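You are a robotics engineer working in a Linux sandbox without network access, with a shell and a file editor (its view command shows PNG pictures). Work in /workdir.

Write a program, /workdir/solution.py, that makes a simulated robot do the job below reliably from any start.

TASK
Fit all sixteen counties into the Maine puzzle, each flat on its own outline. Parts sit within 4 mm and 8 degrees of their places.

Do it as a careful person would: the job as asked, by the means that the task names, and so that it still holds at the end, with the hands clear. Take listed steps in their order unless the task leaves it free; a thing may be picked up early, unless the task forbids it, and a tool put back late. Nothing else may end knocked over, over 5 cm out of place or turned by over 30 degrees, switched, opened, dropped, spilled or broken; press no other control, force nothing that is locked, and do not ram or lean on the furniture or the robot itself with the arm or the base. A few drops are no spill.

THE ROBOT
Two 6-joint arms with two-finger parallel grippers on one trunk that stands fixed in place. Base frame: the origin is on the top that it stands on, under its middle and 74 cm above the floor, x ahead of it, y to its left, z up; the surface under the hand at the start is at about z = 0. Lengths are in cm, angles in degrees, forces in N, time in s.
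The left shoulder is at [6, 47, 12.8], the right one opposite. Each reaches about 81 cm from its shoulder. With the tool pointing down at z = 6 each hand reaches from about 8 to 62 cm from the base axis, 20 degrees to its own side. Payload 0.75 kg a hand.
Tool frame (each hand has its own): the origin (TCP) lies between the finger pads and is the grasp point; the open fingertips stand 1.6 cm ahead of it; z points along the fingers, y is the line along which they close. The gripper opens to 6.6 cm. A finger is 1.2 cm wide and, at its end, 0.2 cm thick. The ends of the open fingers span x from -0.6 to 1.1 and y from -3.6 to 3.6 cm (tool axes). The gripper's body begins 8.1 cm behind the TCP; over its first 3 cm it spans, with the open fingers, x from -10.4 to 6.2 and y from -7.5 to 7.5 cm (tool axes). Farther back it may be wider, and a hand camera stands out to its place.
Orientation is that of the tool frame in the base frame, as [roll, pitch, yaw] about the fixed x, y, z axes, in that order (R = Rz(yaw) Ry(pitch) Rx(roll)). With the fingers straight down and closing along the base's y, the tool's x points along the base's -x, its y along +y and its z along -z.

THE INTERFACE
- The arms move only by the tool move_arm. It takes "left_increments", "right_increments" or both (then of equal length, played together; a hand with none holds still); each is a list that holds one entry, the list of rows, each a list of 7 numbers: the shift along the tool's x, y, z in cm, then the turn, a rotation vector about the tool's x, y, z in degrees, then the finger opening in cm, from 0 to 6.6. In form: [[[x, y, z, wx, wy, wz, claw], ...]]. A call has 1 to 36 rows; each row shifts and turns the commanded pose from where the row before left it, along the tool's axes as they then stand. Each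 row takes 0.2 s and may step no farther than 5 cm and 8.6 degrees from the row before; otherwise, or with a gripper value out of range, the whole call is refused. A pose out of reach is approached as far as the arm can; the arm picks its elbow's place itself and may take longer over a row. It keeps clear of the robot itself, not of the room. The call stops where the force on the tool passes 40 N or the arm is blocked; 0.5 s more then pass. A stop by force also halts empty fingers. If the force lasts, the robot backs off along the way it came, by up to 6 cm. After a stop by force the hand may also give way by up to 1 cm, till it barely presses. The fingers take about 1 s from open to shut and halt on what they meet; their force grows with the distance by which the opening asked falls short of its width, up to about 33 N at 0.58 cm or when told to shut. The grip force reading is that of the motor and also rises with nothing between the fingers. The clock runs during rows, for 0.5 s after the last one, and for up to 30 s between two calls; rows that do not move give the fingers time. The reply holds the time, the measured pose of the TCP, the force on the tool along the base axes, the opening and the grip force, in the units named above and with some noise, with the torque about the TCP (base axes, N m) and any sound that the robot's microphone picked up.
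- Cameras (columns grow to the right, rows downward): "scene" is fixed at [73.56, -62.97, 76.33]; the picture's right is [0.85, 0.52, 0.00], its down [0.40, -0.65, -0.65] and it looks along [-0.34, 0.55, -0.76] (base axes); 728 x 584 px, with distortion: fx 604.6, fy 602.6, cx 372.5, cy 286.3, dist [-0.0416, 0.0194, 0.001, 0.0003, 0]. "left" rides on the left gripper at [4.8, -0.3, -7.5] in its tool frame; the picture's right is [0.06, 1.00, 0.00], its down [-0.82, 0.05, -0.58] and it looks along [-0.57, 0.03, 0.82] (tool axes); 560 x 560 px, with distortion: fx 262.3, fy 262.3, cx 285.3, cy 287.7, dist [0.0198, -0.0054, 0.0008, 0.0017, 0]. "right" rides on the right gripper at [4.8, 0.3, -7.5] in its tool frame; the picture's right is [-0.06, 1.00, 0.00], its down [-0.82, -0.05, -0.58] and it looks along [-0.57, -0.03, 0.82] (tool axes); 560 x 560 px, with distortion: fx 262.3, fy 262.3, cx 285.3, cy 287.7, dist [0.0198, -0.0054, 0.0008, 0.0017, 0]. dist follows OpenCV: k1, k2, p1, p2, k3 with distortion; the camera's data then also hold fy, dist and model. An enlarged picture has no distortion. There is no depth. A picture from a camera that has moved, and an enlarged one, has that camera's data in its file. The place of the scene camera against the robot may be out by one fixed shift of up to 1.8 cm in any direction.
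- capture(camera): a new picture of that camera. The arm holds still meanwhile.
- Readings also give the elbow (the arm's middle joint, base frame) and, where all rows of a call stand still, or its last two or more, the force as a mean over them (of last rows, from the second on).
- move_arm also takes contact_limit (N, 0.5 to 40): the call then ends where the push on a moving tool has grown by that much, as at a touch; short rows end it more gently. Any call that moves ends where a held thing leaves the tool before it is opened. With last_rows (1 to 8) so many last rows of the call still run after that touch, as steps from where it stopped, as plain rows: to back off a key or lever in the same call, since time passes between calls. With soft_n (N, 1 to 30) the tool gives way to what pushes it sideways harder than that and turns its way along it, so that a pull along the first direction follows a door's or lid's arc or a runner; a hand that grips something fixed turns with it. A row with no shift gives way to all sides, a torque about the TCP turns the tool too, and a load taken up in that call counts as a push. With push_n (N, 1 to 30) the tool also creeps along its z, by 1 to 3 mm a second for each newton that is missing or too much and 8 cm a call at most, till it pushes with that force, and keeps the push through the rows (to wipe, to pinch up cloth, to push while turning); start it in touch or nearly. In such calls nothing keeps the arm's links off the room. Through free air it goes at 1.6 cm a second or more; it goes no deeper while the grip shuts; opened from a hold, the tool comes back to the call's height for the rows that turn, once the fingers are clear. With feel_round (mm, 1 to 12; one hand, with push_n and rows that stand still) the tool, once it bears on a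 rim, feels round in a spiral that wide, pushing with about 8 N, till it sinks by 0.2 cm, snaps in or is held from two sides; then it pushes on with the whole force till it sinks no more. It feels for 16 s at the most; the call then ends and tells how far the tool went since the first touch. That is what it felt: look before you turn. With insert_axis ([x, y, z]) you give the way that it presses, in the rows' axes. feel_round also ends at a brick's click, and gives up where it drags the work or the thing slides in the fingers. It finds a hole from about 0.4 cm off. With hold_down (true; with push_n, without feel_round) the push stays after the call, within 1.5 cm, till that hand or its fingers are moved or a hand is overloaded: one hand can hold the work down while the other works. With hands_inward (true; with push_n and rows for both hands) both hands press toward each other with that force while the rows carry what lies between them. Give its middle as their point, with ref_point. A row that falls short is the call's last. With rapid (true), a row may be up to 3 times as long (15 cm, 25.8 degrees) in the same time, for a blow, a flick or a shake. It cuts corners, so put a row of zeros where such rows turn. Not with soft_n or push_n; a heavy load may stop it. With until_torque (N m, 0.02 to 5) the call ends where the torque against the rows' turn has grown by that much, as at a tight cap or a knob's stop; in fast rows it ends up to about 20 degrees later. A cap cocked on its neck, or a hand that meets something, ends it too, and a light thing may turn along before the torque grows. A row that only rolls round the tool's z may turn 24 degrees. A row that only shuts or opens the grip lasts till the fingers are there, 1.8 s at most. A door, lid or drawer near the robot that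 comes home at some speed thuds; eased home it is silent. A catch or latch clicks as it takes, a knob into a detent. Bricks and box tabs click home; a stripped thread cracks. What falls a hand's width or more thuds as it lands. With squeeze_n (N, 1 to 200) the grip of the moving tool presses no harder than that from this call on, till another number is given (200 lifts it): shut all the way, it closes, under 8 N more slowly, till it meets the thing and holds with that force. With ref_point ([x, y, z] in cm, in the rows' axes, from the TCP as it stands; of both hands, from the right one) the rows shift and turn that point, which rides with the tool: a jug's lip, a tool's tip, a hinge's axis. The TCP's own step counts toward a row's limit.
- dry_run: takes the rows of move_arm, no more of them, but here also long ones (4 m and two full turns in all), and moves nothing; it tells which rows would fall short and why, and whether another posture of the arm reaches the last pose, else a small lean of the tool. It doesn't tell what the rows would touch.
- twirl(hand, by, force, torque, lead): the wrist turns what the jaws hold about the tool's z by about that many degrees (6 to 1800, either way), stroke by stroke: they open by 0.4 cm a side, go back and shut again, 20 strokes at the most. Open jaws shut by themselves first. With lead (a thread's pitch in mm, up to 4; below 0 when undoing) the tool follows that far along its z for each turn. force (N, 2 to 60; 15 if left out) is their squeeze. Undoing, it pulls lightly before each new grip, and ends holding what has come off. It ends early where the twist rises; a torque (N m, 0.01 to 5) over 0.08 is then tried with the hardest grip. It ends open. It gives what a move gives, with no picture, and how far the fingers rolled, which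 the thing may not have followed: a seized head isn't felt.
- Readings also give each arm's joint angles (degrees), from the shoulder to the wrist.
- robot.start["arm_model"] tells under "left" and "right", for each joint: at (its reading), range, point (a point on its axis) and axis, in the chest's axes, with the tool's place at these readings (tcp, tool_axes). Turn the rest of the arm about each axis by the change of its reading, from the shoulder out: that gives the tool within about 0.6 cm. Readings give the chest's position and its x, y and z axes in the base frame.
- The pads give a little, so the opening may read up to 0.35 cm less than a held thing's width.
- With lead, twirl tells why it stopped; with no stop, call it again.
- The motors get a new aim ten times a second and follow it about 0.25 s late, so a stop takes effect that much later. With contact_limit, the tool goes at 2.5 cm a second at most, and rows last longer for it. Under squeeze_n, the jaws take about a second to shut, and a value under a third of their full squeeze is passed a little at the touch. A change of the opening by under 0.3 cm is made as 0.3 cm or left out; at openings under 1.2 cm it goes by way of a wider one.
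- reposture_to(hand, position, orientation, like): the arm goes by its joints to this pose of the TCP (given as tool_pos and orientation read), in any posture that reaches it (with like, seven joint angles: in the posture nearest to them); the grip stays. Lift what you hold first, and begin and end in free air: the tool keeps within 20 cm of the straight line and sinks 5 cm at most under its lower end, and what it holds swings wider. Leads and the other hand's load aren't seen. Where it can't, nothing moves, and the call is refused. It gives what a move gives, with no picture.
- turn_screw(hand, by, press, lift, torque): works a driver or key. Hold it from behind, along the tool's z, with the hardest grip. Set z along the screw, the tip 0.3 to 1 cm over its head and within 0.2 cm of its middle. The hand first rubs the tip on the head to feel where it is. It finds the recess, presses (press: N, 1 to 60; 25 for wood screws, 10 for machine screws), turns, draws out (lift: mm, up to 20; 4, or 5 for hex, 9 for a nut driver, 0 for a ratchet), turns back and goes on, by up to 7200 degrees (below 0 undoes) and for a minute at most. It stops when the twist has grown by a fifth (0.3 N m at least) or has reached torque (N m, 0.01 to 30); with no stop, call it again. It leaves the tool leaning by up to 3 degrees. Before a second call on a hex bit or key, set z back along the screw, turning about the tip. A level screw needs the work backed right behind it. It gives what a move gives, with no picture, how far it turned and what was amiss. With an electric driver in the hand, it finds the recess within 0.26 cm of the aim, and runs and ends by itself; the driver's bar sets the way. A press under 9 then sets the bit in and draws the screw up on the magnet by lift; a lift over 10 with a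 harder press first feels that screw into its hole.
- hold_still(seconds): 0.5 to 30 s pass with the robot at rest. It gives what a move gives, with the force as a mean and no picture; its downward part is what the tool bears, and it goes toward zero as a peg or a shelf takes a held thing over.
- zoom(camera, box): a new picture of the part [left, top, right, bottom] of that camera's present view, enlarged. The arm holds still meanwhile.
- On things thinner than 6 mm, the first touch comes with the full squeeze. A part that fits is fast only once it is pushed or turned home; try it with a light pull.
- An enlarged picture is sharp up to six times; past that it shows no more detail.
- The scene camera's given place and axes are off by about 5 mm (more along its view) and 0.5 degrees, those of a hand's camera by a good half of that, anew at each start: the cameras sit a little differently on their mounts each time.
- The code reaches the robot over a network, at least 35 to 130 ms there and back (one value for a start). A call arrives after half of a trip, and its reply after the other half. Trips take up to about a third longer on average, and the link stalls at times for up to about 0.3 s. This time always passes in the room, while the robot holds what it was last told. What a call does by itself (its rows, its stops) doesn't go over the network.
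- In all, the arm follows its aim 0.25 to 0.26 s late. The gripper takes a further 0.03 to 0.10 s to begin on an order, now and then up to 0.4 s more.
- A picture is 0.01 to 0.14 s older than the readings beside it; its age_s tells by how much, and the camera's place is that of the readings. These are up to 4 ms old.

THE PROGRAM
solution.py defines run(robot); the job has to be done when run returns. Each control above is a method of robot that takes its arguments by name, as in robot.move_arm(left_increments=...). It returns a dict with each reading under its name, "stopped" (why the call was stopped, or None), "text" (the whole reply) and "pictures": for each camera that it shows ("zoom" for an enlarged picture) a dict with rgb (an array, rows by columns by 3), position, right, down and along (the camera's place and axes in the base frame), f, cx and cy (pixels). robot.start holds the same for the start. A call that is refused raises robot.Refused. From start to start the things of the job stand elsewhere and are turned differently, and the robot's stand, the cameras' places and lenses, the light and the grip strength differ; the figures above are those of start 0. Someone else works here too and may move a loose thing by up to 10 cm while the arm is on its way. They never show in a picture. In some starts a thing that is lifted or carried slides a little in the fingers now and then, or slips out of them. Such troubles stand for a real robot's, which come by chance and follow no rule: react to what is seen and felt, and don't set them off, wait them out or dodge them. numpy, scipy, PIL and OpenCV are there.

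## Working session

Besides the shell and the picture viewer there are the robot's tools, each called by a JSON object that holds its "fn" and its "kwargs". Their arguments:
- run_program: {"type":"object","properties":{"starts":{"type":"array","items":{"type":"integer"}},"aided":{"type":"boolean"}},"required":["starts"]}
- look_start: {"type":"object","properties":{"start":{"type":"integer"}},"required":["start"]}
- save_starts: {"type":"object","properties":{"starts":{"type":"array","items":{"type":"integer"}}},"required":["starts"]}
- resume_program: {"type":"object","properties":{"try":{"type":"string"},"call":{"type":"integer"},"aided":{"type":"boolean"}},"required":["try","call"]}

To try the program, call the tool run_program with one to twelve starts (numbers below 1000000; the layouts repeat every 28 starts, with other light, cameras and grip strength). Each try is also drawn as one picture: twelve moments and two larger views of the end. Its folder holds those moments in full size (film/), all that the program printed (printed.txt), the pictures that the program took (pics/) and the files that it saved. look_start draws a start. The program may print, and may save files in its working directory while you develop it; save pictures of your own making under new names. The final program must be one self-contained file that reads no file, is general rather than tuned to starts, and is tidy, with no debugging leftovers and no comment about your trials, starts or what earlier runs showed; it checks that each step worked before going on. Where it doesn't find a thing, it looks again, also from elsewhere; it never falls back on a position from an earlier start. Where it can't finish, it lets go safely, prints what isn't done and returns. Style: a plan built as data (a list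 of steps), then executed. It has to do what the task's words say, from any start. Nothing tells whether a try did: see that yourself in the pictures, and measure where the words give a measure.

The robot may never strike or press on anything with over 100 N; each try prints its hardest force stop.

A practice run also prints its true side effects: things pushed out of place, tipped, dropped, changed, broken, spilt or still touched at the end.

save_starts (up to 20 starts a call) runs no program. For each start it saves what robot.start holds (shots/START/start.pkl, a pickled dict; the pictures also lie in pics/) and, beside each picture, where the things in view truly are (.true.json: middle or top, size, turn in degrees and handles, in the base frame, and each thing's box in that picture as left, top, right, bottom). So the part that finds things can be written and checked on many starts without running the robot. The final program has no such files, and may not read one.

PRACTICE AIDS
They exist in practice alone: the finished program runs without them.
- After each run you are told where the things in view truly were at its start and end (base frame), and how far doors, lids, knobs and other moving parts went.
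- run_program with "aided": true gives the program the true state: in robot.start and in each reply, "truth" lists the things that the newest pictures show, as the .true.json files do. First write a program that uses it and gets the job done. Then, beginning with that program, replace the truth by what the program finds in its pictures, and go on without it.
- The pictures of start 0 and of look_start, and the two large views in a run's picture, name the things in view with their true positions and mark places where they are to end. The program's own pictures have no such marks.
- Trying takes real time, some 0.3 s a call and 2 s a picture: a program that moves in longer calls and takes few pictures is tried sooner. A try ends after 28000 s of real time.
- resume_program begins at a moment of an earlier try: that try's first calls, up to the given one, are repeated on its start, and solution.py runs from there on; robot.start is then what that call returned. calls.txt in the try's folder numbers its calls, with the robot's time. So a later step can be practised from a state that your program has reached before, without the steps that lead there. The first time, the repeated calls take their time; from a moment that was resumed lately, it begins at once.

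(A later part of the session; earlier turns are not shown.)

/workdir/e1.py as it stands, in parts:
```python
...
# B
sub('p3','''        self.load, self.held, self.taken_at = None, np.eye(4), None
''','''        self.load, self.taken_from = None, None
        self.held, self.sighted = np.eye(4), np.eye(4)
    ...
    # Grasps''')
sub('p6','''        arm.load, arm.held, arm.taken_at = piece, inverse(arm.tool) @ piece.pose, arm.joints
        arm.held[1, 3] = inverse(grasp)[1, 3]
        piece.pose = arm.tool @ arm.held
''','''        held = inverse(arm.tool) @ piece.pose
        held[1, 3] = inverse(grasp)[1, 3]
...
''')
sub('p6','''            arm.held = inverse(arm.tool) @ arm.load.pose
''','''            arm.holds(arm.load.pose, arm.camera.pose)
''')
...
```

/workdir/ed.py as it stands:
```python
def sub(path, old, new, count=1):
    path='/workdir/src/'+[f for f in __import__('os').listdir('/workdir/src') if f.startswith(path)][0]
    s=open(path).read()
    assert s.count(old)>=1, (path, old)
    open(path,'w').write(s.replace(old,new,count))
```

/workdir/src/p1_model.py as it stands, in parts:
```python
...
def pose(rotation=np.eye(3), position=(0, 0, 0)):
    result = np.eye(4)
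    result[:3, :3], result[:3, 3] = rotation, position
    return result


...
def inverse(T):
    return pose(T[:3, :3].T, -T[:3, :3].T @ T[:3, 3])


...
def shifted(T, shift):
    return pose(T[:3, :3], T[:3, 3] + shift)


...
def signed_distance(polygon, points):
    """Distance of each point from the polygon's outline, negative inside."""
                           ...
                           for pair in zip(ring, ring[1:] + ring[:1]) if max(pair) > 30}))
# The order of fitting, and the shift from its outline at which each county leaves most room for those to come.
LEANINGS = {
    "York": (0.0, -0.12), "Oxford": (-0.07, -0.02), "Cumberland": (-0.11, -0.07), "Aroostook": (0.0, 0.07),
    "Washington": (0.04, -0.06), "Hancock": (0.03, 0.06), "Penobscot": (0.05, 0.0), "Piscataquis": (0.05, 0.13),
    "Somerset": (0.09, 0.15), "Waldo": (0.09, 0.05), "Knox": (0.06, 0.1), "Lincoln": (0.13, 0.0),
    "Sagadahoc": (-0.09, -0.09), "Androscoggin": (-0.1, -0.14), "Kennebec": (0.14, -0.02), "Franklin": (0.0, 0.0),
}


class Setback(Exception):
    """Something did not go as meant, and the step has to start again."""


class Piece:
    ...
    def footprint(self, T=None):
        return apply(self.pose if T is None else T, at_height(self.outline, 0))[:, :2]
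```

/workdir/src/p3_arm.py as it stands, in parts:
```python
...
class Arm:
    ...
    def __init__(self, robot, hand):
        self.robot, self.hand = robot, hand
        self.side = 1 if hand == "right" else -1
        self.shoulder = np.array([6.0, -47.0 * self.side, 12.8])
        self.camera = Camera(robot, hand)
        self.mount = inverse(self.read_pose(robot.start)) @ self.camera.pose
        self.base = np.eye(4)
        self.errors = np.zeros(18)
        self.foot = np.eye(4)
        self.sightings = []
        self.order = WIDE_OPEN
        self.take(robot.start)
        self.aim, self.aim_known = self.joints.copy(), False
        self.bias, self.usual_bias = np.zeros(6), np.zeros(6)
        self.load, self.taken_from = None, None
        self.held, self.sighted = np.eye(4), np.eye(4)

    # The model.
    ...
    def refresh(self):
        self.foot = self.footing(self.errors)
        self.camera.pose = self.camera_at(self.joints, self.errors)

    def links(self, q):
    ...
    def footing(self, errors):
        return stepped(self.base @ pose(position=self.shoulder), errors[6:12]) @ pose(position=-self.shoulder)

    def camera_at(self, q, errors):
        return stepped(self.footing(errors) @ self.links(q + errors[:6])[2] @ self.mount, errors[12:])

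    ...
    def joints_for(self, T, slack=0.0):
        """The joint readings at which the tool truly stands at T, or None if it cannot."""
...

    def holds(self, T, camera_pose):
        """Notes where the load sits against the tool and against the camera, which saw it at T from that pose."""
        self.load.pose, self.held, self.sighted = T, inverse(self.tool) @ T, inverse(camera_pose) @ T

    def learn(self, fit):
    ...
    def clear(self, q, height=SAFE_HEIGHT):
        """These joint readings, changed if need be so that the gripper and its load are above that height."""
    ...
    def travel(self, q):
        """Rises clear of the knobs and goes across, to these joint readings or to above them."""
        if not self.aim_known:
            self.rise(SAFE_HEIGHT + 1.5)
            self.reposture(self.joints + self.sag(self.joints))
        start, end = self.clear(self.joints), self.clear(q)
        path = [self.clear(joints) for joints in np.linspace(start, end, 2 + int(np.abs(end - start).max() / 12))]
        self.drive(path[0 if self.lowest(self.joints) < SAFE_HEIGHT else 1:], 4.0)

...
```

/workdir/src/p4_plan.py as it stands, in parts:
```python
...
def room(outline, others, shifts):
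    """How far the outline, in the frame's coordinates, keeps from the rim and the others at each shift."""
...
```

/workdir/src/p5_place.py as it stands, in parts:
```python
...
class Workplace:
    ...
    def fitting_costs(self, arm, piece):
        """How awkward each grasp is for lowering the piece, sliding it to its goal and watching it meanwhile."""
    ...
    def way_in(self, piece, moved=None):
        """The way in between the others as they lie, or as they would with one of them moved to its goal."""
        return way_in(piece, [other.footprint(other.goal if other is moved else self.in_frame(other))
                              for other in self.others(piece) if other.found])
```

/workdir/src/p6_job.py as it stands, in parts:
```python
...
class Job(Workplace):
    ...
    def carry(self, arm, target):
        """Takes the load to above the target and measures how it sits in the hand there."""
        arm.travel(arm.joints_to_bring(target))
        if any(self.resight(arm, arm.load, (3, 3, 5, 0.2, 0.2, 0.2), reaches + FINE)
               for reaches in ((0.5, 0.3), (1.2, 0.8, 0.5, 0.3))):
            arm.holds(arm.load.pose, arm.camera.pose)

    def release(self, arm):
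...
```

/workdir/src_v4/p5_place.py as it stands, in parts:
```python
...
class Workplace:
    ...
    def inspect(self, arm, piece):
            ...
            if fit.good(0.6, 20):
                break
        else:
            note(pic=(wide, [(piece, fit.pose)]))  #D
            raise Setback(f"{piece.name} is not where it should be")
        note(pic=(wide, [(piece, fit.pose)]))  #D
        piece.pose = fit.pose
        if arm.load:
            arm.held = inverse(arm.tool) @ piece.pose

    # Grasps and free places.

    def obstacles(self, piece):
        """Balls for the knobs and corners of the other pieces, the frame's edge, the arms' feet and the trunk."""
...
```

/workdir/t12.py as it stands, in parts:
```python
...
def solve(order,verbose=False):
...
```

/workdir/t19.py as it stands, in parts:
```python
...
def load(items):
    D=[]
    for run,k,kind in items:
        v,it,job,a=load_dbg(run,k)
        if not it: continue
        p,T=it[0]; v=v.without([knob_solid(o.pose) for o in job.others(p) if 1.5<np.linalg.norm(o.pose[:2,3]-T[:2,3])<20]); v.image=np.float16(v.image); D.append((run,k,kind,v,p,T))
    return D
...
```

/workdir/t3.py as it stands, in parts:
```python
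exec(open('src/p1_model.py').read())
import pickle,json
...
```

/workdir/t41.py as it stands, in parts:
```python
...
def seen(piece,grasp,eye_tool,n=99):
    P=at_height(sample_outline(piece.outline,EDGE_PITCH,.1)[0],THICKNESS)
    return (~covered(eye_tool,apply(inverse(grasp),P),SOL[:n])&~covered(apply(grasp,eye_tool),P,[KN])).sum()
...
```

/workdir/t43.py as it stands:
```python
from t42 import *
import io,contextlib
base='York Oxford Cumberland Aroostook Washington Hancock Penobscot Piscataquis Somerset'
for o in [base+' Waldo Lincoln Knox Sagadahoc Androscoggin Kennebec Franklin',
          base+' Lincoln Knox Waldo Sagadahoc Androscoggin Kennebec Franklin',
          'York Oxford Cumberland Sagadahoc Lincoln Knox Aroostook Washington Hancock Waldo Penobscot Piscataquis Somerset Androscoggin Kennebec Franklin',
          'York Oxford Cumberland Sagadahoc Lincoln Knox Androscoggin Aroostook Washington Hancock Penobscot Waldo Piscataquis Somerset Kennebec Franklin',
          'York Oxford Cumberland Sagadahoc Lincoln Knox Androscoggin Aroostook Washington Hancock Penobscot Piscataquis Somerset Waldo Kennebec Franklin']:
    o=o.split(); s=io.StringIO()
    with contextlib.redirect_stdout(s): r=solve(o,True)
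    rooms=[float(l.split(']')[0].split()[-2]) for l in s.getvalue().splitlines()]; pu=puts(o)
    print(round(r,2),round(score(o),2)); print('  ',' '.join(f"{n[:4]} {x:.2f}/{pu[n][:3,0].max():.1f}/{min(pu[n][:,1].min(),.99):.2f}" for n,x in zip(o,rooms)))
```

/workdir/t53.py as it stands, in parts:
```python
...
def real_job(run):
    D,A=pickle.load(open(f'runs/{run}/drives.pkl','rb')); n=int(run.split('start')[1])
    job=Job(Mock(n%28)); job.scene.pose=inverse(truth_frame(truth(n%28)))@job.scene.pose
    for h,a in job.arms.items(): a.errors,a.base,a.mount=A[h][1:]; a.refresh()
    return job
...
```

```bash
cd /workdir && cat t42.py; cat t49.py | head -30; ls /tmp/order_tables.pkl && timeout 560 python t43.py
```

```text
from t12 import *
import functools
T=pickle.load(open('/tmp/order_tables.pkl','rb')); LAY=[25,19,2,5,21,22,7,0,26,10,12]; W=np.array([1,1,3,1,1,1,1.5,1.5,1,1,1.]); W/=W.sum()
NB={n:[m for m in N if m!=n and np.linalg.norm(P[n].home[:2,3]-P[m].home[:2,3])<12] for n in N}
@functools.lru_cache(None)
def put(name,before):
    out=[]
    for l in LAY:
        t=T[l,name]; gap=t[:,[5+N.index(m) for m in before]].min(1,initial=9)
        c=t[:,2]+4*np.maximum(1-gap/.35,0)**2+3*np.maximum(1-(t[:,3]+t[:,4])/70,0)**2+99*(gap<-.15); k=c.argmin()
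        out.append((min(c[k],12),gap[k],t[k,3],t[k,4],t[k,0],t[k,1]//36))
    return np.array(out)
def puts(order): return {n:put(n,tuple(sorted(m for m in order[:i] if m in NB[n]))) for i,n in enumerate(order)}
def score(order): return solve(order)+.06*sum(W@np.maximum(v[:,0]-2.5,0)**1.5 for v in puts(order).values())
def show(o):
    print(round(solve(o,True),2),round(score(o),2))
    for n,v in puts(o).items(): print(f'{n:13s}',' '.join(f"{'RL'[int(r[4])]}{r[0]:4.1f}/{min(r[1],.99):5.2f}/{int(r[2]):3d}+{int(r[3]):<3d}" for r in v[[0,1,2,3,4,6,8,10]]))
if __name__=='__main__':
    o=list(LEANINGS)
    if sys.argv[1]=='0': show(o)
    else:
        rng=np.random.default_rng(int(sys.argv[1])); t=time.time(); cur=o; best=cs=score(o); D=240
        while time.time()-t<D:
            c=list(cur); i=rng.integers(0,16); k=rng.integers(1,4); x=c[i:i+k]; del c[i:i+k]; j=rng.integers(0,len(c)+1); c[j:j]=x; s=score(c)
            if s<cs+.12*(1-(time.time()-t)/D)*rng.exponential(): cur,cs=c,s
            if s<best: o,best=c,s
        print(best,' '.join(o)); show(o)
from t42 import *
for n in N:
    v=put(n,tuple(sorted(NB[n]))); print(f'{n:13s}',' '.join(f"{'RL'[int(r[4])]}{r[0]:4.1f}/{min(r[1],.99):5.2f}" for r in v))
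print({n:P[n].home[:2,3].round(1) for n in N})
/tmp/order_tables.pkl
1.55 1.57
   York 0.35/3.2/0.99 Oxfo 0.32/1.8/0.99 Cumb 0.35/2.7/0.42 Aroo 0.20/0.5/0.99 Wash 0.13/0.8/0.99 Hanc 0.26/1.2/0.99 Peno 0.22/0.9/0.41 Pisc 0.28/0.9/0.94 Some 0.23/0.9/0.67 Wald 0.34/1.7/0.77 Linc 0.35/2.4/0.42 Knox 0.10/2.4/0.36 Saga 0.21/3.1/0.21 Andr 0.32/2.0/0.48 Kenn 0.19/1.8/0.48 Fran 0.15/1.5/0.74
1.74 1.75
   York 0.35/3.2/0.99 Oxfo 0.32/1.8/0.99 Cumb 0.35/2.7/0.42 Aroo 0.20/0.5/0.99 Wash 0.13/0.8/0.99 Hanc 0.26/1.2/0.99 Peno 0.22/0.9/0.41 Pisc 0.25/0.9/0.94 Some 0.23/0.9/0.67 Linc 0.35/2.4/0.99 Knox 0.14/2.4/0.43 Wald 0.15/1.7/0.46 Saga 0.19/3.1/0.21 Andr 0.30/2.0/0.48 Kenn 0.17/1.8/0.48 Fran 0.13/1.5/0.74
1.95 1.96
   York 0.35/3.2/0.99 Oxfo 0.32/1.8/0.99 Cumb 0.35/2.7/0.42 Saga 0.35/2.5/0.37 Linc 0.35/2.4/0.47 Knox 0.15/2.4/0.43 Aroo 0.20/0.5/0.99 Wash 0.13/0.8/0.99 Hanc 0.25/1.2/0.99 Wald 0.35/1.7/0.46 Peno 0.17/0.9/0.41 Pisc 0.31/0.9/0.94 Some 0.14/0.9/0.67 Andr 0.29/2.0/0.48 Kenn 0.17/1.8/0.48 Fran 0.13/1.5/0.74
1.91 1.92
   York 0.35/3.2/0.99 Oxfo 0.32/1.8/0.99 Cumb 0.35/2.7/0.42 Saga 0.35/2.5/0.37 Linc 0.35/2.4/0.47 Knox 0.15/2.4/0.43 Andr 0.29/2.0/0.48 Aroo 0.20/0.5/0.99 Wash 0.13/0.8/0.99 Hanc 0.26/1.2/0.99 Peno 0.21/0.9/0.41 Wald 0.20/1.7/0.46 Pisc 0.23/0.9/0.94 Some 0.14/0.9/0.67 Kenn 0.17/1.8/0.48 Fran 0.13/1.5/0.74
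1.63 1.64
   York 0.35/3.2/0.99 Oxfo 0.32/1.8/0.99 Cumb 0.35/2.7/0.42 Saga 0.35/2.5/0.37 Linc 0.35/2.4/0.47 Knox 0.14/2.4/0.43 Andr 0.30/2.0/0.48 Aroo 0.20/0.5/0.99 Wash 0.13/0.8/0.99 Hanc 0.26/1.2/0.99 Peno 0.22/0.9/0.41 Pisc 0.25/0.9/0.94 Some 0.23/0.9/0.67 Wald 0.15/1.7/0.46 Kenn 0.17/1.8/0.48 Fran 0.13/1.5/0.74
```

```bash
cd /workdir && cat t12.py | head -60; cat > t54.py <<'EOF'
import re,glob,collections
S=collections.defaultdict(list)
for d in sorted(glob.glob('runs/02[256]*')):
    cur=None
    for l in open(d+'/log.txt'):
        m=re.match(r'\[(\d+)\] ===== (\w+) (\w+) lean (\d+) cost ([\d.]+)',l)
        if m: cur=[m[2],None,0,0,float(m[5])]
        m=re.match(r'\[(\d+)\] way in \[.*\] (-?[\d.]+)',l)
        if m:
            if cur[1] is None: S[cur[0]].append(cur); cur[1]=float(m[2])
            cur[2]+=1
        if '] lowered' in l: cur[3]+=1
for n,v in S.items(): print(f'{n:13s}',' '.join(f'{c[1]:.2f}:{c[3]}' for c in v))
EOF
python t54.py
```

```text
from lib import *
from scipy.optimize import linprog
import sys
P={n:Piece(n) for n in COUNTIES}; N=list(P)
E={}
for n,(c,ring) in COUNTIES.items():
    if area_and_centroid(CORNERS[ring])[0]<0: ring=ring[::-1]
    for a,b in zip(ring,ring[1:]+ring[:1]):
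        d=unit(CORNERS[b]-CORNERS[a]); E[(a,b)]=(n,np.array([d[1],-d[0]]))
C=[(n,E.get((b,a),(None,))[0],nr) for (a,b),(n,nr) in E.items()]
KEEP=.035; MAXG=.17
def solve(order,verbose=False):
    rank={n:i for i,n in enumerate(order)}; ix={n:i*6 for i,n in enumerate(N)}  # gx gy ex ey c cost
    A=[];b=[]
    def con(d,v):
        r=np.zeros(96)
        for k,x in d: r[k:k+np.size(x)]+=x
        A.append(r); b.append(v)
    for n,m,nr in C:
        i=ix[n]
        if m is None: con([(i,nr)],.105-KEEP); con([(i+2,nr),(i+4,1)],.105)
        elif rank[m]<rank[n]: con([(i,nr),(ix[m],-nr)],.09-KEEP); con([(i+2,nr),(ix[m],-nr),(i+4,1)],.09)
    for n in N:
        i=ix[n]
        for a in range(0,360,30):
            u=rot('z',a)[:2,0]; con([(i,u)],MAXG); con([(i+2,u),(i,-u)],1.0)
        f=lambda c:np.exp(-((c-P[n].radius*.005)/.11)**2)
        ks=np.array([.1,.13,.16,.2,.25,.3])+P[n].radius*.005
        for c0,c1 in zip(ks,ks[1:]):
            s=(f(c1)-f(c0))/(c1-c0); con([(i+4,s),(i+5,-1)],s*c0-f(c0))
    c=np.zeros(96); c[5::6]=1
    r=linprog(c,np.array(A),b,bounds=[(None,None)]*4*1 and [((0,None) if k%6==5 else (None,.35) if k%6==4 else (None,None)) for k in range(96)])
    if verbose:
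        for n in order: print(f'{n:13s}',r.x[ix[n]:ix[n]+6].round(2),round(P[n].radius,1))
    return r.fun
def score(order):
    late=sum(1 for i,n in enumerate(order) for m in order[:i] if P[n].home[1,3]<-4 and P[m].home[1,3]>P[n].home[1,3]+1.5 and np.linalg.norm(P[m].home[:2,3]-P[n].home[:2,3])<6)
    return solve(order)+.02*late
if __name__=='__main__':
    o='York Oxford Cumberland Sagadahoc Lincoln Knox Androscoggin Kennebec Waldo Washington Hancock Franklin Somerset Penobscot Aroostook Piscataquis'.split()
    best=score(o); print(best)
    rng=np.random.default_rng(int(sys.argv[1])); t=time.time(); cur=o; cs=best
    while time.time()-t<200:
        c=list(cur); x=c.pop(rng.integers(1,16)); c.insert(rng.integers(1,16),x); s=score(c)
        if s<cs+.04*(1-(time.time()-t)/200)*rng.exponential(): cur,cs=c,s
        if s<best: o,best=c,s
    print(best,o); solve(o,True)
York          0.30:4 0.30:1 0.30:1 0.30:3 0.30:1 0.30:1 0.30:1 0.30:1 0.30:1 0.30:1 0.30:1 0.30:1 0.30:1 0.30:1 0.30:1 0.30:4 0.30:4
Oxford        0.28:1 0.28:1 0.23:1 0.27:2 0.28:1 0.26:1 0.28:1 0.26:1 0.21:1 0.28:1 0.28:2 0.28:1 0.28:1 0.25:1 0.28:1 0.25:1 0.28:1 0.28:1 0.28:1 0.22:1
Cumberland    0.27:1 0.27:2 0.31:16 0.29:1 0.29:2 0.29:1 0.29:1 0.29:2 0.31:1 0.27:1 0.32:1 0.28:1 0.27:2 0.27:1 0.27:1 0.27:1 0.31:1 0.29:1 0.31:9
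Aroostook     0.18:1 0.18:1 0.18:2 0.18:1 0.18:2 0.18:1 0.18:1 0.18:1 0.18:1 0.18:1 0.18:2 0.18:1 0.18:1 0.18:1 0.18:1 0.18:2 0.18:1 0.18:1 0.18:4
Washington    0.12:1 0.09:1 0.12:2 0.13:1 0.12:1 0.12:1 0.11:2 0.13:1 0.11:1 0.12:1 0.12:1 0.12:1 0.12:1 0.11:1 0.15:2 0.13:1 0.11:1
Hancock       0.27:1 0.30:1 0.30:1 0.27:1 0.30:1 0.30:2 0.29:1 0.30:1 0.28:1 0.29:2 0.27:2 0.29:1 0.29:1 0.29:1 0.24:1 0.29:1 0.25:1 0.28:1 0.28:1
Penobscot     0.12:1 0.17:1 0.14:1 0.19:1 0.16:1 0.15:1 0.17:1 0.13:1 0.13:1 0.17:1 0.16:1 0.09:1 0.03:1 0.10:1 0.17:1 0.15:2 0.12:1
Piscataquis   0.14:1 0.13:1 0.13:1 0.13:1 0.30:1 0.18:2 0.12:1 0.16:1 0.31:1 0.12:1 0.30:17 0.10:1 0.12:1 0.15:1 0.09:13 0.09:1 0.13:1 0.15:1 0.12:1
Somerset      0.22:1 0.24:1 0.22:1 0.22:1 0.24:1 0.24:1 0.24:1 0.24:2 0.22:1 0.21:1 0.14:1 0.24:1 0.22:1 0.18:1 0.17:1 0.22:1 0.24:1 0.24:1 0.22:1
Waldo         0.29:7 0.29:1 0.28:1 0.28:4 0.35:1 0.29:2 0.29:1 0.29:1 0.29:1 0.29:17 0.29:1 0.29:1 0.29:1 0.29:1 0.29:1 0.29:1 0.28:1
Knox          0.25:1 0.25:1 0.25:1 0.29:2 0.28:1 0.25:21 0.24:1 0.26:1 0.05:1 0.25:3 0.19:1 0.00:36 0.25:4 0.25:1 0.25:1 0.25:1 0.27:1 0.28:2 0.29:1 0.25:2
Lincoln       0.28:2 0.02:8 0.11:1 0.28:1 0.30:5 0.36:2 0.26:1 0.03:1 0.28:2 0.29:1 0.27:1 0.30:1 0.02:11 0.28:1 0.29:1 0.30:1 0.28:1 0.29:11 0.29:1 0.29:1 0.28:1 0.28:1 0.29:6
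Sagadahoc     0.17:1 0.30:1 0.17:1 0.18:1 0.13:1 0.18:1 0.30:1 0.19:1 0.21:3 0.23:1 0.16:1 0.17:1 0.07:1 0.16:1 0.20:1 0.16:1 0.16:1 0.30:36 0.10:1 0.11:3
Androscoggin  0.24:1 0.24:1 0.27:1 0.15:1 0.22:2 0.23:1 0.25:1 0.26:1 0.20:2 0.22:1 0.28:2 0.22:1 0.22:1 0.20:1 0.26:1 0.28:1 0.25:1 0.20:1
Kennebec      0.13:1 0.20:1 0.17:2 0.16:1 0.15:3 0.13:1 0.15:1 0.13:2 0.16:1 0.10:2 0.17:2 0.13:1 0.15:1 0.10:1 0.17:1 0.10:1 0.12:1
Franklin      0.13:1 0.15:1 0.12:1 0.09:1 0.13:1 0.17:4 0.16:1 0.13:1 0.16:1 0.16:2 0.18:1 0.17:1 0.13:1 0.12:1 0.14:1 0.11:1 0.14:1 0.13:1
```

```bash
cd /workdir && cat > t55.py <<'EOF'
import t12,io,contextlib,sys
from t53 import *
import lib
def leanings(o):
    s=io.StringIO()
    with contextlib.redirect_stdout(s): t12.solve(o,True)
    return {l.split()[0]:tuple(map(float,l.split('[')[1].split(']')[0].split()[:2])) for l in s.getvalue().splitlines()}
for o in sys.argv[1:]:
    O=[next(n for n in COUNTIES if n.startswith(x)) for x in o.split()]; L=leanings(O); print(L)
    for run in ('026_start1010','026_start1027','026_start1014','025_start1005'):
        job=real_job(run); out=[]
        for n in O: job.pieces[n].goal=shifted(job.pieces[n].home,[*L[n],0])
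        for i,n in enumerate(O):
            p=job.pieces[n]
            for x in job.pieces.values(): x.found=x.name in O[:i]; x.pose=x.goal if x.found else None
            entry,space=job.way_in(p); c=[job.fitting_costs(a,p) for a in job.arms.values()]; k=int(np.argmin([x.min() for x in c])); a=list(job.arms.values())[k]; g=GRASPS[c[k].argmin()]
            out.append(f"{n[:4]}{'RL'[k]}{c[k].min():.1f}"+(f"/{space:.2f}" if run.endswith('1010') else f"/e{min(a.joints_for(T@g)[2] for T in (entry,p.goal)):.0f}"))
        print('  ',' '.join(out),flush=True)
EOF
python t55.py "York Oxf Cumb Saga Linc Knox Andr Aroo Wash Hanc Peno Pisc Some Wald Kenn Fran" "York Oxf Cumb Aroo Wash Hanc Peno Pisc Some Wald Knox Linc Saga Andr Kenn Fran" & python t55.py "York Oxf Cumb Saga Linc Knox Andr Aroo Wash Hanc Wald Peno Pisc Some Kenn Fran" "York Cumb Saga Linc Knox Oxf Andr Aroo Wash Hanc Peno Pisc Some Wald Kenn Fran" > /tmp/o2.txt; wait; cat /tmp/o2.txt
```

```text
{'York': (-0.0, -0.12), 'Oxford': (-0.07, -0.06), 'Cumberland': (-0.04, -0.1), 'Sagadahoc': (0.0, -0.07), 'Lincoln': (-0.05, -0.1), 'Knox': (-0.03, -0.1), 'Androscoggin': (-0.12, -0.12), 'Aroostook': (-0.03, 0.06), 'Washington': (0.04, -0.06), 'Hancock': (-0.02, 0.07), 'Penobscot': (-0.01, 0.01), 'Piscataquis': (0.03, 0.08), 'Somerset': (0.03, 0.13), 'Waldo': (0.04, 0.05), 'Kennebec': (0.1, 0.14), 'Franklin': (0.08, 0.15)}
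   YorkR3.1/0.30 OxfoR1.8/0.29 CumbR3.1/0.30 SagaL2.4/0.28 LincL1.9/0.33 KnoxL1.7/0.13 AndrL2.3/0.26 ArooL0.4/0.14 WashL0.6/0.12 HancL0.9/0.29 PenoL0.8/0.13 PiscL0.8/0.12 SomeL1.2/0.19 WaldL1.3/0.14 KennL1.8/0.16 FranR1.5/0.13
   YorkR3.3/e44 OxfoR1.9/e51 CumbL2.9/e43 SagaL2.3/e57 LincL1.8/e57 KnoxL1.5/e51 AndrL2.2/e47 ArooL0.4/e82 WashL0.6/e66 HancL0.9/e65 PenoL0.7/e59 PiscL0.7/e59 SomeL1.0/e56 WaldL1.3/e61 KennL1.7/e48 FranL1.6/e50
   YorkL3.3/e47 OxfoL1.9/e52 CumbL2.5/e54 SagaL1.9/e52 LincL1.6/e50 KnoxL1.4/e62 AndrL1.8/e57 ArooL0.4/e77 WashL0.5/e72 HancL0.8/e56 PenoL0.6/e67 PiscL0.6/e67 SomeL0.9/e65 WaldL1.0/e57 KennL1.4/e57 FranL1.3/e60
   YorkR2.4/e52 OxfoR1.3/e58 CumbR2.3/e55 SagaR2.7/e44 LincL2.5/e51 KnoxL2.6/e46 AndrR1.8/e57 ArooL0.5/e69 WashL0.8/e68 HancL1.3/e62 PenoL0.9/e60 PiscL1.0/e59 SomeR1.0/e57 WaldL1.8/e57 KennR2.0/e49 FranR1.2/e52
{'York': (-0.0, -0.12), 'Oxford': (-0.07, -0.02), 'Cumberland': (-0.11, -0.07), 'Aroostook': (-0.01, 0.07), 'Washington': (0.04, -0.06), 'Hancock': (0.03, 0.06), 'Penobscot': (0.05, 0.0), 'Piscataquis': (0.05, 0.13), 'Somerset': (0.09, 0.15), 'Waldo': (0.09, 0.05), 'Knox': (0.06, 0.1), 'Lincoln': (0.13, -0.01), 'Sagadahoc': (-0.09, -0.09), 'Androscoggin': (-0.1, -0.14), 'Kennebec': (0.14, -0.02), 'Franklin': (0.12, 0.12)}
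   YorkR3.1/0.30 OxfoR1.8/0.28 CumbR3.0/0.30 ArooL0.4/0.17 WashL0.6/0.12 HancL0.9/0.29 PenoL0.8/0.17 PiscL0.8/0.14 SomeL1.2/0.24 WaldL1.4/0.29 KnoxL1.9/0.26 LincL6.7/0.30 SagaR3.8/0.22 AndrL2.3/0.26 KennL1.8/0.19 FranR1.5/0.17
   YorkR3.3/e44 OxfoR1.9/e51 CumbL2.9/e43 ArooL0.4/e80 WashL0.6/e66 HancL0.9/e65 PenoL0.7/e58 PiscL0.7/e59 SomeL1.1/e55 WaldL1.3/e58 KnoxL1.6/e49 LincL5.4/e35 SagaR4.7/e36 AndrL2.2/e47 KennL1.6/e48 FranL1.6/e50
   YorkL3.3/e47 OxfoL1.9/e53 CumbL2.5/e54 ArooL0.4/e75 WashL0.5/e72 HancL0.8/e56 PenoL0.6/e66 PiscL0.6/e67 SomeL0.9/e64 WaldL1.1/e54 KnoxL1.3/e58 LincL4.6/e30 SagaL2.9/e35 AndrL1.8/e57 KennL1.4/e57 FranL1.3/e60
   YorkR2.4/e52 OxfoR1.3/e58 CumbR2.3/e55 ArooL0.6/e67 WashL0.8/e68 HancL1.2/e62 PenoL1.0/e59 PiscL1.0/e58 SomeR1.0/e56 WaldL1.8/e54 KnoxL3.3/e48 LincR4.7/e53 SagaR2.7/e44 AndrR1.8/e57 KennR2.0/e48 FranR1.2/e51
{'York': (-0.0, -0.12), 'Oxford': (-0.07, -0.06), 'Cumberland': (-0.04, -0.1), 'Sagadahoc': (-0.01, -0.07), 'Lincoln': (-0.06, -0.11), 'Knox': (-0.07, -0.12), 'Androscoggin': (-0.12, -0.12), 'Aroostook': (-0.01, 0.07), 'Washington': (0.04, -0.06), 'Hancock': (0.01, -0.04), 'Waldo': (0.02, -0.17), 'Penobscot': (0.05, -0.08), 'Piscataquis': (0.05, 0.12), 'Somerset': (0.08, 0.15), 'Kennebec': (0.09, 0.14), 'Franklin': (-0.01, 0.17)}
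   YorkR3.1/0.30 OxfoR1.8/0.29 CumbR3.1/0.30 SagaL2.4/0.28 LincL1.9/0.33 KnoxL1.8/0.13 AndrL2.3/0.26 ArooL0.4/0.17 WashL0.6/0.12 HancL0.9/0.28 WaldL1.3/0.31 PenoL0.7/0.16 PiscL0.8/0.18 SomeL1.1/0.13 KennL1.8/0.17 FranR1.5/0.13
   YorkR3.3/e44 OxfoR1.9/e51 CumbL2.9/e43 SagaL2.3/e57 LincL1.8/e57 KnoxL1.5/e51 AndrL2.2/e47 ArooL0.4/e80 WashL0.6/e66 HancL0.9/e65 WaldL1.3/e61 PenoL0.7/e60 PiscL0.7/e59 SomeL1.0/e58 KennL1.6/e48 FranL1.6/e50
   YorkL3.3/e47 OxfoL1.9/e52 CumbL2.5/e54 SagaL1.9/e52 LincL1.6/e50 KnoxL1.5/e62 AndrL1.8/e57 ArooL0.4/e75 WashL0.5/e72 HancL0.8/e56 WaldL1.0/e57 PenoL0.6/e67 PiscL0.6/e67 SomeL0.9/e66 KennL1.4/e57 FranL1.3/e60
   YorkR2.4/e52 OxfoR1.3/e58 CumbR2.3/e55 SagaR2.7/e44 LincL2.5/e51 KnoxL2.6/e46 AndrR1.8/e57 ArooL0.6/e67 WashL0.8/e68 HancL1.3/e62 WaldL1.8/e59 PenoL0.9/e61 PiscL1.0/e58 SomeR1.0/e58 KennR2.0/e49 FranR1.2/e52
{'York': (-0.06, -0.04), 'Cumberland': (0.06, -0.05), 'Sagadahoc': (-0.0, -0.02), 'Lincoln': (-0.05, -0.1), 'Knox': (-0.03, -0.1), 'Oxford': (-0.07, 0.07), 'Androscoggin': (-0.13, -0.02), 'Aroostook': (-0.03, 0.06), 'Washington': (0.04, -0.06), 'Hancock': (-0.02, 0.05), 'Penobscot': (0.0, 0.0), 'Piscataquis': (0.03, 0.08), 'Somerset': (0.04, 0.14), 'Waldo': (0.03, -0.14), 'Kennebec': (0.1, 0.14), 'Franklin': (0.1, 0.14)}
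   YorkR3.1/0.32 CumbL3.0/0.29 SagaL2.4/0.28 LincL1.9/0.33 KnoxL1.7/0.13 OxfoR1.7/0.12 AndrL2.3/0.30 ArooL0.4/0.14 WashL0.6/0.12 HancL0.9/0.26 PenoL0.8/0.14 PiscL0.8/0.13 SomeL1.2/0.18 WaldL1.3/0.14 KennL1.8/0.16 FranR1.5/0.12
   YorkR3.3/e45 CumbL2.8/e44 SagaL2.3/e57 LincL1.8/e57 KnoxL1.5/e51 OxfoR1.8/e54 AndrL2.2/e47 ArooL0.4/e82 WashL0.6/e66 HancL0.9/e65 PenoL0.7/e59 PiscL0.7/e59 SomeL1.0/e57 WaldL1.3/e61 KennL1.6/e48 FranL1.5/e51
   YorkR3.3/e45 CumbL2.5/e54 SagaL1.9/e52 LincL1.6/e50 KnoxL1.4/e62 OxfoR1.8/e54 AndrL1.8/e57 ArooL0.4/e77 WashL0.5/e72 HancL0.8/e56 PenoL0.6/e67 PiscL0.6/e67 SomeL0.9/e65 WaldL1.0/e57 KennL1.4/e57 FranL1.3/e60
   YorkR2.4/e53 CumbR2.3/e55 SagaR2.7/e44 LincL2.5/e51 KnoxL2.6/e46 OxfoR1.3/e61 AndrR1.8/e57 ArooL0.5/e69 WashL0.8/e68 HancL1.3/e62 PenoL0.9/e60 PiscL1.0/e58 SomeR1.0/e57 WaldL1.8/e57 KennR2.0/e49 FranR1.2/e52
```

```bash
cd /workdir && cat > t56.py <<'EOF'
import t12,io,contextlib,sys
from lib import *
P=t12.P
def leanings(o):
    s=io.StringIO()
    with contextlib.redirect_stdout(s): t12.solve(o,True)
    return {l.split()[0]:tuple(map(float,l.split('[')[1].split(']')[0].split()[:2])) for l in s.getvalue().splitlines()}
def rooms(O,L):
    for n in O: P[n].goal=shifted(P[n].home,[*L[n],0])
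    return np.array([way_in(P[n],[P[m].footprint(P[m].goal) for m in O[:i]])[1] for i,n in enumerate(O)])
def merit(O,r): return np.exp(-(np.maximum(r-.005*np.array([P[n].radius for n in O]),0)/.11)**2).sum()
if __name__=='__main__':
    head="York Oxf Cumb Saga Linc Knox ".split(); res=[]; rng=np.random.default_rng(int(sys.argv[1])); t=time.time()
    full=lambda o:[next(n for n in COUNTIES if n.startswith(x)) for x in o]
    def ev(tail):
        O=full(head+tail); r=rooms(O,leanings(O)); return merit(O,r),O,r
    cur="Andr Aroo Wash Hanc Wald Peno Pisc Some Kenn Fran".split() if sys.argv[1]=='0' else "Andr Aroo Wash Hanc Peno Pisc Some Wald Kenn Fran".split(); cs=ev(cur); seen={tuple(cur):cs}
    while time.time()-t<240:
        c=list(cur); i=rng.integers(0,10); k=rng.integers(1,3); x=c[i:i+k]; del c[i:i+k]; j=rng.integers(0,len(c)+1); c[j:j]=x
        if tuple(c) not in seen: seen[tuple(c)]=ev(c)
        if seen[tuple(c)][0]<cs[0]+.1*rng.exponential(): cur,cs=c,seen[tuple(c)]
    print(len(seen))
    for m,O,r in [next(iter(seen.values()))]+sorted(seen.values(),key=lambda s:s[0])[:5]: print(round(m,2),' '.join(f'{n[:4]}{x:.2f}' for n,x in zip(O,r)))
    O=list(LEANINGS); print('present',merit(O,rooms(O,LEANINGS)))
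EOF
python t56.py 0 > /tmp/o1.txt & python t56.py 1 > /tmp/o2.txt; wait; cat /tmp/o1.txt /tmp/o2.txt
```

```text
246
2.37 York0.30 Oxfo0.29 Cumb0.30 Saga0.28 Linc0.33 Knox0.13 Andr0.26 Aroo0.17 Wash0.12 Hanc0.28 Wald0.31 Peno0.16 Pisc0.18 Some0.13 Kenn0.17 Fran0.13
1.93 York0.30 Oxfo0.30 Cumb0.28 Saga0.29 Linc0.33 Knox0.16 Wash0.29 Hanc0.24 Wald0.30 Andr0.27 Fran0.29 Kenn0.10 Some0.31 Pisc0.28 Peno0.14 Aroo0.09
1.97 York0.30 Oxfo0.30 Cumb0.28 Saga0.29 Linc0.33 Knox0.16 Andr0.27 Fran0.29 Wash0.29 Hanc0.24 Wald0.30 Kenn0.10 Some0.31 Pisc0.28 Aroo0.09 Peno0.13
1.97 York0.30 Oxfo0.30 Cumb0.28 Saga0.29 Linc0.33 Knox0.16 Andr0.27 Wash0.29 Fran0.29 Hanc0.24 Wald0.30 Kenn0.10 Some0.31 Pisc0.28 Aroo0.09 Peno0.13
1.97 York0.30 Oxfo0.30 Cumb0.28 Saga0.29 Linc0.33 Knox0.16 Andr0.27 Wash0.29 Hanc0.24 Fran0.29 Wald0.30 Kenn0.10 Some0.31 Pisc0.28 Aroo0.09 Peno0.13
1.97 York0.30 Oxfo0.30 Cumb0.28 Saga0.29 Linc0.33 Knox0.16 Andr0.27 Wash0.29 Hanc0.24 Wald0.30 Fran0.29 Kenn0.10 Some0.31 Pisc0.28 Aroo0.09 Peno0.13
present 1.5658824587952136
245
3.09 York0.30 Oxfo0.29 Cumb0.30 Saga0.28 Linc0.33 Knox0.13 Andr0.26 Aroo0.14 Wash0.12 Hanc0.29 Peno0.13 Pisc0.12 Some0.19 Wald0.14 Kenn0.16 Fran0.13
2.09 York0.30 Oxfo0.30 Cumb0.30 Saga0.30 Linc0.30 Knox0.16 Wash0.32 Hanc0.29 Wald0.36 Andr0.23 Peno0.29 Pisc0.28 Fran0.29 Kenn0.10 Aroo0.11 Some0.10
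2.15 York0.30 Oxfo0.30 Cumb0.28 Saga0.30 Linc0.33 Knox0.15 Wash0.28 Hanc0.30 Peno0.28 Andr0.26 Wald0.20 Fran0.29 Pisc0.29 Aroo0.04 Kenn0.10 Some0.15
2.15 York0.30 Oxfo0.30 Cumb0.28 Saga0.30 Linc0.33 Knox0.15 Andr0.26 Wash0.28 Hanc0.30 Peno0.28 Pisc0.29 Wald0.20 Fran0.29 Aroo0.04 Kenn0.10 Some0.15
2.15 York0.30 Oxfo0.30 Cumb0.28 Saga0.30 Linc0.33 Knox0.15 Andr0.26 Wash0.28 Hanc0.30 Peno0.28 Wald0.20 Fran0.29 Pisc0.29 Aroo0.04 Kenn0.10 Some0.15
2.17 York0.30 Oxfo0.30 Cumb0.27 Saga0.29 Linc0.33 Knox0.16 Andr0.25 Wash0.28 Hanc0.28 Peno0.32 Fran0.29 Wald0.20 Pisc0.29 Some0.15 Kenn0.10 Aroo0.04
present 1.5658824587952136
```

```bash
cd /workdir && cat > t57.py <<'EOF'
from t56 import *
O=[next(n for n in COUNTIES if n.startswith(x)) for x in sys.argv[1].split()]; L={n:np.array(v) for n,v in leanings(O).items()}; L[O[-1]]=np.zeros(2)
FP=lambda n,L:P[n].footprint(shifted(P[n].home,[*L[n],0]))
NB={n:[m for m in O if m!=n and signed_distance(P[n].footprint(P[n].home),P[m].footprint(P[m].home)).min()<.5 or m!=n and signed_distance(P[m].footprint(P[m].home),P[n].footprint(P[n].home)).min()<.5] for n in O}
def one(n,L):
    P[n].goal=shifted(P[n].home,[*L[n],0]); others=[FP(m,L) for m in NB[n] if O.index(m)<O.index(n)]
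    g=room(FP(n,L),others,np.zeros((1,2)))[0]; r=way_in(P[n],others)[1]
    return np.exp(-(max(r-.005*P[n].radius,0)/.11)**2)+(30*max(.03-g,0) if n!=O[-1] else 0)+30*max(np.linalg.norm(L[n])-.17,0),r,g
R={n:one(n,L) for n in O}; rng=np.random.default_rng(0); t=time.time(); D=500; k=0
print(round(sum(v[0] for v in R.values()),2),flush=True)
while time.time()-t<D:
    n=O[rng.integers(15)]; grp=[n]+[m for m in NB[n] if rng.random()<.25 and m!=O[-1]]; d=(rng.normal(size=2)*.025).round(2); M=dict(L); k+=1
    for m in grp: M[m]=L[m]+d
    hit={x for m in grp for x in NB[m] if O.index(x)>O.index(m)}|set(grp)
    if any(np.linalg.norm(M[m])>.175 or room(FP(m,M),[FP(x,M) for x in NB[m] if x!=O[-1]],np.zeros((1,2)))[0]<min(.025,room(FP(m,L),[FP(x,L) for x in NB[m] if x!=O[-1]],np.zeros((1,2)))[0]) for m in grp): continue
    new={x:one(x,M) for x in hit}
    if sum(new[x][0]-R[x][0] for x in hit)<.02*(1-(time.time()-t)/D)*rng.exponential(): L=M; R.update(new)
print(k,round(sum(v[0] for v in R.values()),2),' '.join(f'{n[:4]}{R[n][1]:.2f}/{R[n][2]:.2f}' for n in O)); print({n:tuple(map(float,L[n].round(2))) for n in O})
EOF
python t57.py "York Oxf Cumb Saga Linc Knox Andr Aroo Wash Hanc Peno Pisc Some Wald Kenn Fran" > /tmp/o1.txt & python t57.py "York Oxf Cumb Saga Linc Knox Andr Aroo Wash Hanc Wald Peno Pisc Some Kenn Fran" > /tmp/o2.txt; wait; cat /tmp/o1.txt /tmp/o2.txt
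```

```text
3.16
4751 2.27 York0.30/0.04 Oxfo0.30/0.04 Cumb0.31/0.03 Saga0.28/0.04 Linc0.28/0.03 Knox0.12/0.04 Andr0.26/0.04 Aroo0.18/0.04 Wash0.12/0.06 Hanc0.29/0.03 Peno0.19/0.03 Pisc0.15/0.03 Some0.23/0.03 Wald0.13/0.05 Kenn0.17/0.03 Fran0.13/0.10
{'York': (0.0, -0.1), 'Oxford': (-0.06, -0.06), 'Cumberland': (-0.08, -0.09), 'Sagadahoc': (-0.01, -0.07), 'Lincoln': (-0.04, -0.1), 'Knox': (-0.05, -0.1), 'Androscoggin': (-0.12, -0.12), 'Aroostook': (0.0, 0.07), 'Washington': (0.01, -0.05), 'Hancock': (0.05, 0.0), 'Penobscot': (0.06, -0.02), 'Piscataquis': (0.06, 0.11), 'Somerset': (0.08, 0.14), 'Waldo': (0.03, 0.03), 'Kennebec': (0.09, 0.08), 'Franklin': (0.0, 0.0)}
2.89
5440 2.24 York0.30/0.03 Oxfo0.29/0.03 Cumb0.31/0.04 Saga0.29/0.05 Linc0.34/0.03 Knox0.13/0.03 Andr0.27/0.03 Aroo0.19/0.03 Wash0.12/0.04 Hanc0.29/0.03 Wald0.29/0.04 Peno0.16/0.03 Pisc0.19/0.04 Some0.14/0.04 Kenn0.16/0.03 Fran0.12/0.10
{'York': (0.01, -0.11), 'Oxford': (-0.07, -0.03), 'Cumberland': (-0.12, -0.03), 'Sagadahoc': (-0.01, -0.06), 'Lincoln': (-0.06, -0.1), 'Knox': (-0.07, -0.12), 'Androscoggin': (-0.13, -0.09), 'Aroostook': (0.02, 0.07), 'Washington': (0.03, -0.06), 'Hancock': (0.08, -0.03), 'Waldo': (0.02, -0.16), 'Penobscot': (0.07, -0.1), 'Piscataquis': (0.07, 0.07), 'Somerset': (0.04, 0.12), 'Kennebec': (0.09, 0.12), 'Franklin': (0.0, 0.0)}
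```

```bash
cd /workdir && cp -r src src_v5 && cat > e3.py <<'EOF'
from ed import sub
import re
s=open('src/p1_model.py').read()
a=s.index('# The order of fitting'); b=s.index('class Setback')
s=s[:a]+'''# The order of fitting, and the shift from its outline at which each county leaves most room for those to come.
# The far counties come first, while no knobs stand in the way of a hand that has to lean to reach them.
LEANINGS = {
    "York": (0.0, -0.1), "Oxford": (-0.06, -0.06), "Cumberland": (-0.08, -0.09), "Sagadahoc": (-0.01, -0.07),
    "Lincoln": (-0.04, -0.1), "Knox": (-0.05, -0.1), "Androscoggin": (-0.12, -0.12), "Aroostook": (0.0, 0.07),
    "Washington": (0.01, -0.05), "Hancock": (0.05, 0.0), "Penobscot": (0.06, -0.02), "Piscataquis": (0.06, 0.11),
    "Somerset": (0.08, 0.14), "Waldo": (0.03, 0.03), "Kennebec": (0.09, 0.08), "Franklin": (0.0, 0.0),
}


'''+s[b:]
open('src/p1_model.py','w').write(s)

# drift instead of sighted
sub('p3','''        self.load, self.taken_from = None, None
        self.held, self.sighted = np.eye(4), np.eye(4)
''','''        self.load, self.held, self.taken_at = None, np.eye(4), None
''')
sub('p3','''        self.foot = np.eye(4)
''','''        self.foot, self.drift = np.eye(4), np.eye(4)
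''')
sub('p3','''        self.camera.pose = self.camera_at(self.joints, self.errors)
''','''        self.camera.pose = self.drift @ self.camera_at(self.joints, self.errors)
''')
sub('p3','''        self.foot = self.footing(self.errors)
''','''        self.foot = self.drift @ self.footing(self.errors)
''')
sub('p3','''    def holds(self, T, camera_pose):
        """Notes where the load sits against the tool and against the camera, which saw it at T from that pose."""
        self.load.pose, self.held, self.sighted = T, inverse(self.tool) @ T, inverse(camera_pose) @ T
''','''    def correct(self, camera_pose):
        """Shifts the model so that the camera stands where it was found to be. This lasts until the arm travels on."""
        self.drift = camera_pose @ inverse(self.camera_at(self.joints, self.errors))
        self.refresh()
        if self.load:
            self.load.pose = self.tool @ self.held
''')
sub('p3','''        start, end = self.clear(self.joints), self.clear(q)
''','''        self.drift = np.eye(4)
        self.refresh()
        start, end = self.clear(self.joints), self.clear(q)
''')
sub('p6','''        held = inverse(arm.tool) @ piece.pose
        held[1, 3] = inverse(grasp)[1, 3]
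        arm.load, arm.taken_from = piece, piece.pose
        arm.holds(arm.tool @ held, arm.camera.pose)
''','''        arm.load, arm.held, arm.taken_at = piece, inverse(arm.tool) @ piece.pose, arm.joints
        arm.held[1, 3] = inverse(grasp)[1, 3]
        piece.pose = arm.tool @ arm.held
''')
sub('p6','''            arm.holds(arm.load.pose, arm.camera.pose)
''','''            arm.held = inverse(arm.tool) @ arm.load.pose
''')
EOF
python e3.py; grep -n "travel(" src/*.py; sed -n '/def inspect/,/# Grasps and/p' src/p5_place.py
```

```text
src/p3_arm.py:309:    def travel(self, q):
src/p5_place.py:71:                other.travel(PARKED)
src/p5_place.py:175:                arm.travel(np.float64(lookout))
src/p6_job.py:13:            arm.travel(PARKED) if arm.aim_known else arm.reposture(PARKED)
src/p6_job.py:42:        arm.travel(q)
src/p6_job.py:78:        arm.travel(arm.joints_to_bring(piece.pose))
src/p6_job.py:106:        arm.travel(arm.joints_to_bring(target))
    def inspect(self, arm, piece):
        """Measures a piece over the puzzle and those beside it, with the scene camera and the hand's camera."""
        wide = self.look(self.scene, piece.surroundings(4))
        fit = self.fit_frame(wide, self.frame, FINE)
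        note('frame', fit.count, round(fit.share, 2), step_between(self.frame, fit.pose)[2:5])  #D
        if fit.good(0.7, 100):
            self.move_frame(fit.pose)
        elif fit.in_view > 30 and fit.share < 0.5:
            self.track_frame()
        beside = list(filter(self.lies_in_recess, self.near(piece, piece.pose, 4)))
        for other in beside:
            self.refit_flat(other, [wide])

        close = self.look(arm.camera)
        if arm.load:
            close.pose = piece.pose @ inverse(arm.sighted)
        doubt = 0.12 + 0.06 * max(0, 36 - arm.joints[2])
        fit = locate_camera([close.without_pieces([(piece, piece.pose)], 0.25)], self.frame, [0.2] * 3 + [doubt] * 3,
                            (2 * doubt + 0.1, doubt + 0.12) + FINE, puzzle_edges(beside, self.frame))
        note('camera', fit.count, round(fit.share, 2), step_between(close.pose, fit.pose), 'elbow', round(arm.joints[2]))  #D
        if fit.good(0.55, 25):
            close.pose = fit.pose
            if arm.load:
                piece.pose = close.pose @ arm.sighted

        for views, reaches in itertools.product(([close, wide], [close]), ((0.3,), (0.9, 0.6, 0.3))):
            fit = self.fit_piece(piece, views, (2, 2, 3, 0.2, 0.2, 0.2), reaches + FINE)
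            note('piece', len(views), fit.count, round(fit.share, 2), 'vs goal', step_between(self.frame @ piece.goal, fit.pose), 'change', step_between(piece.pose, fit.pose), pic=(close, [(piece, fit.pose)]))  #D
            if fit.good(0.6, 5 if arm.load else 20):
                break
        else:
            note(pic=(wide, [(piece, fit.pose)]))  #D
            raise Setback(f"{piece.name} is not where it should be")
        note(pic=(wide, [(piece, fit.pose)]))  #D
        piece.pose = fit.pose
        if arm.load:
            arm.holds(fit.pose, close.pose)

    # Grasps and free places.
```

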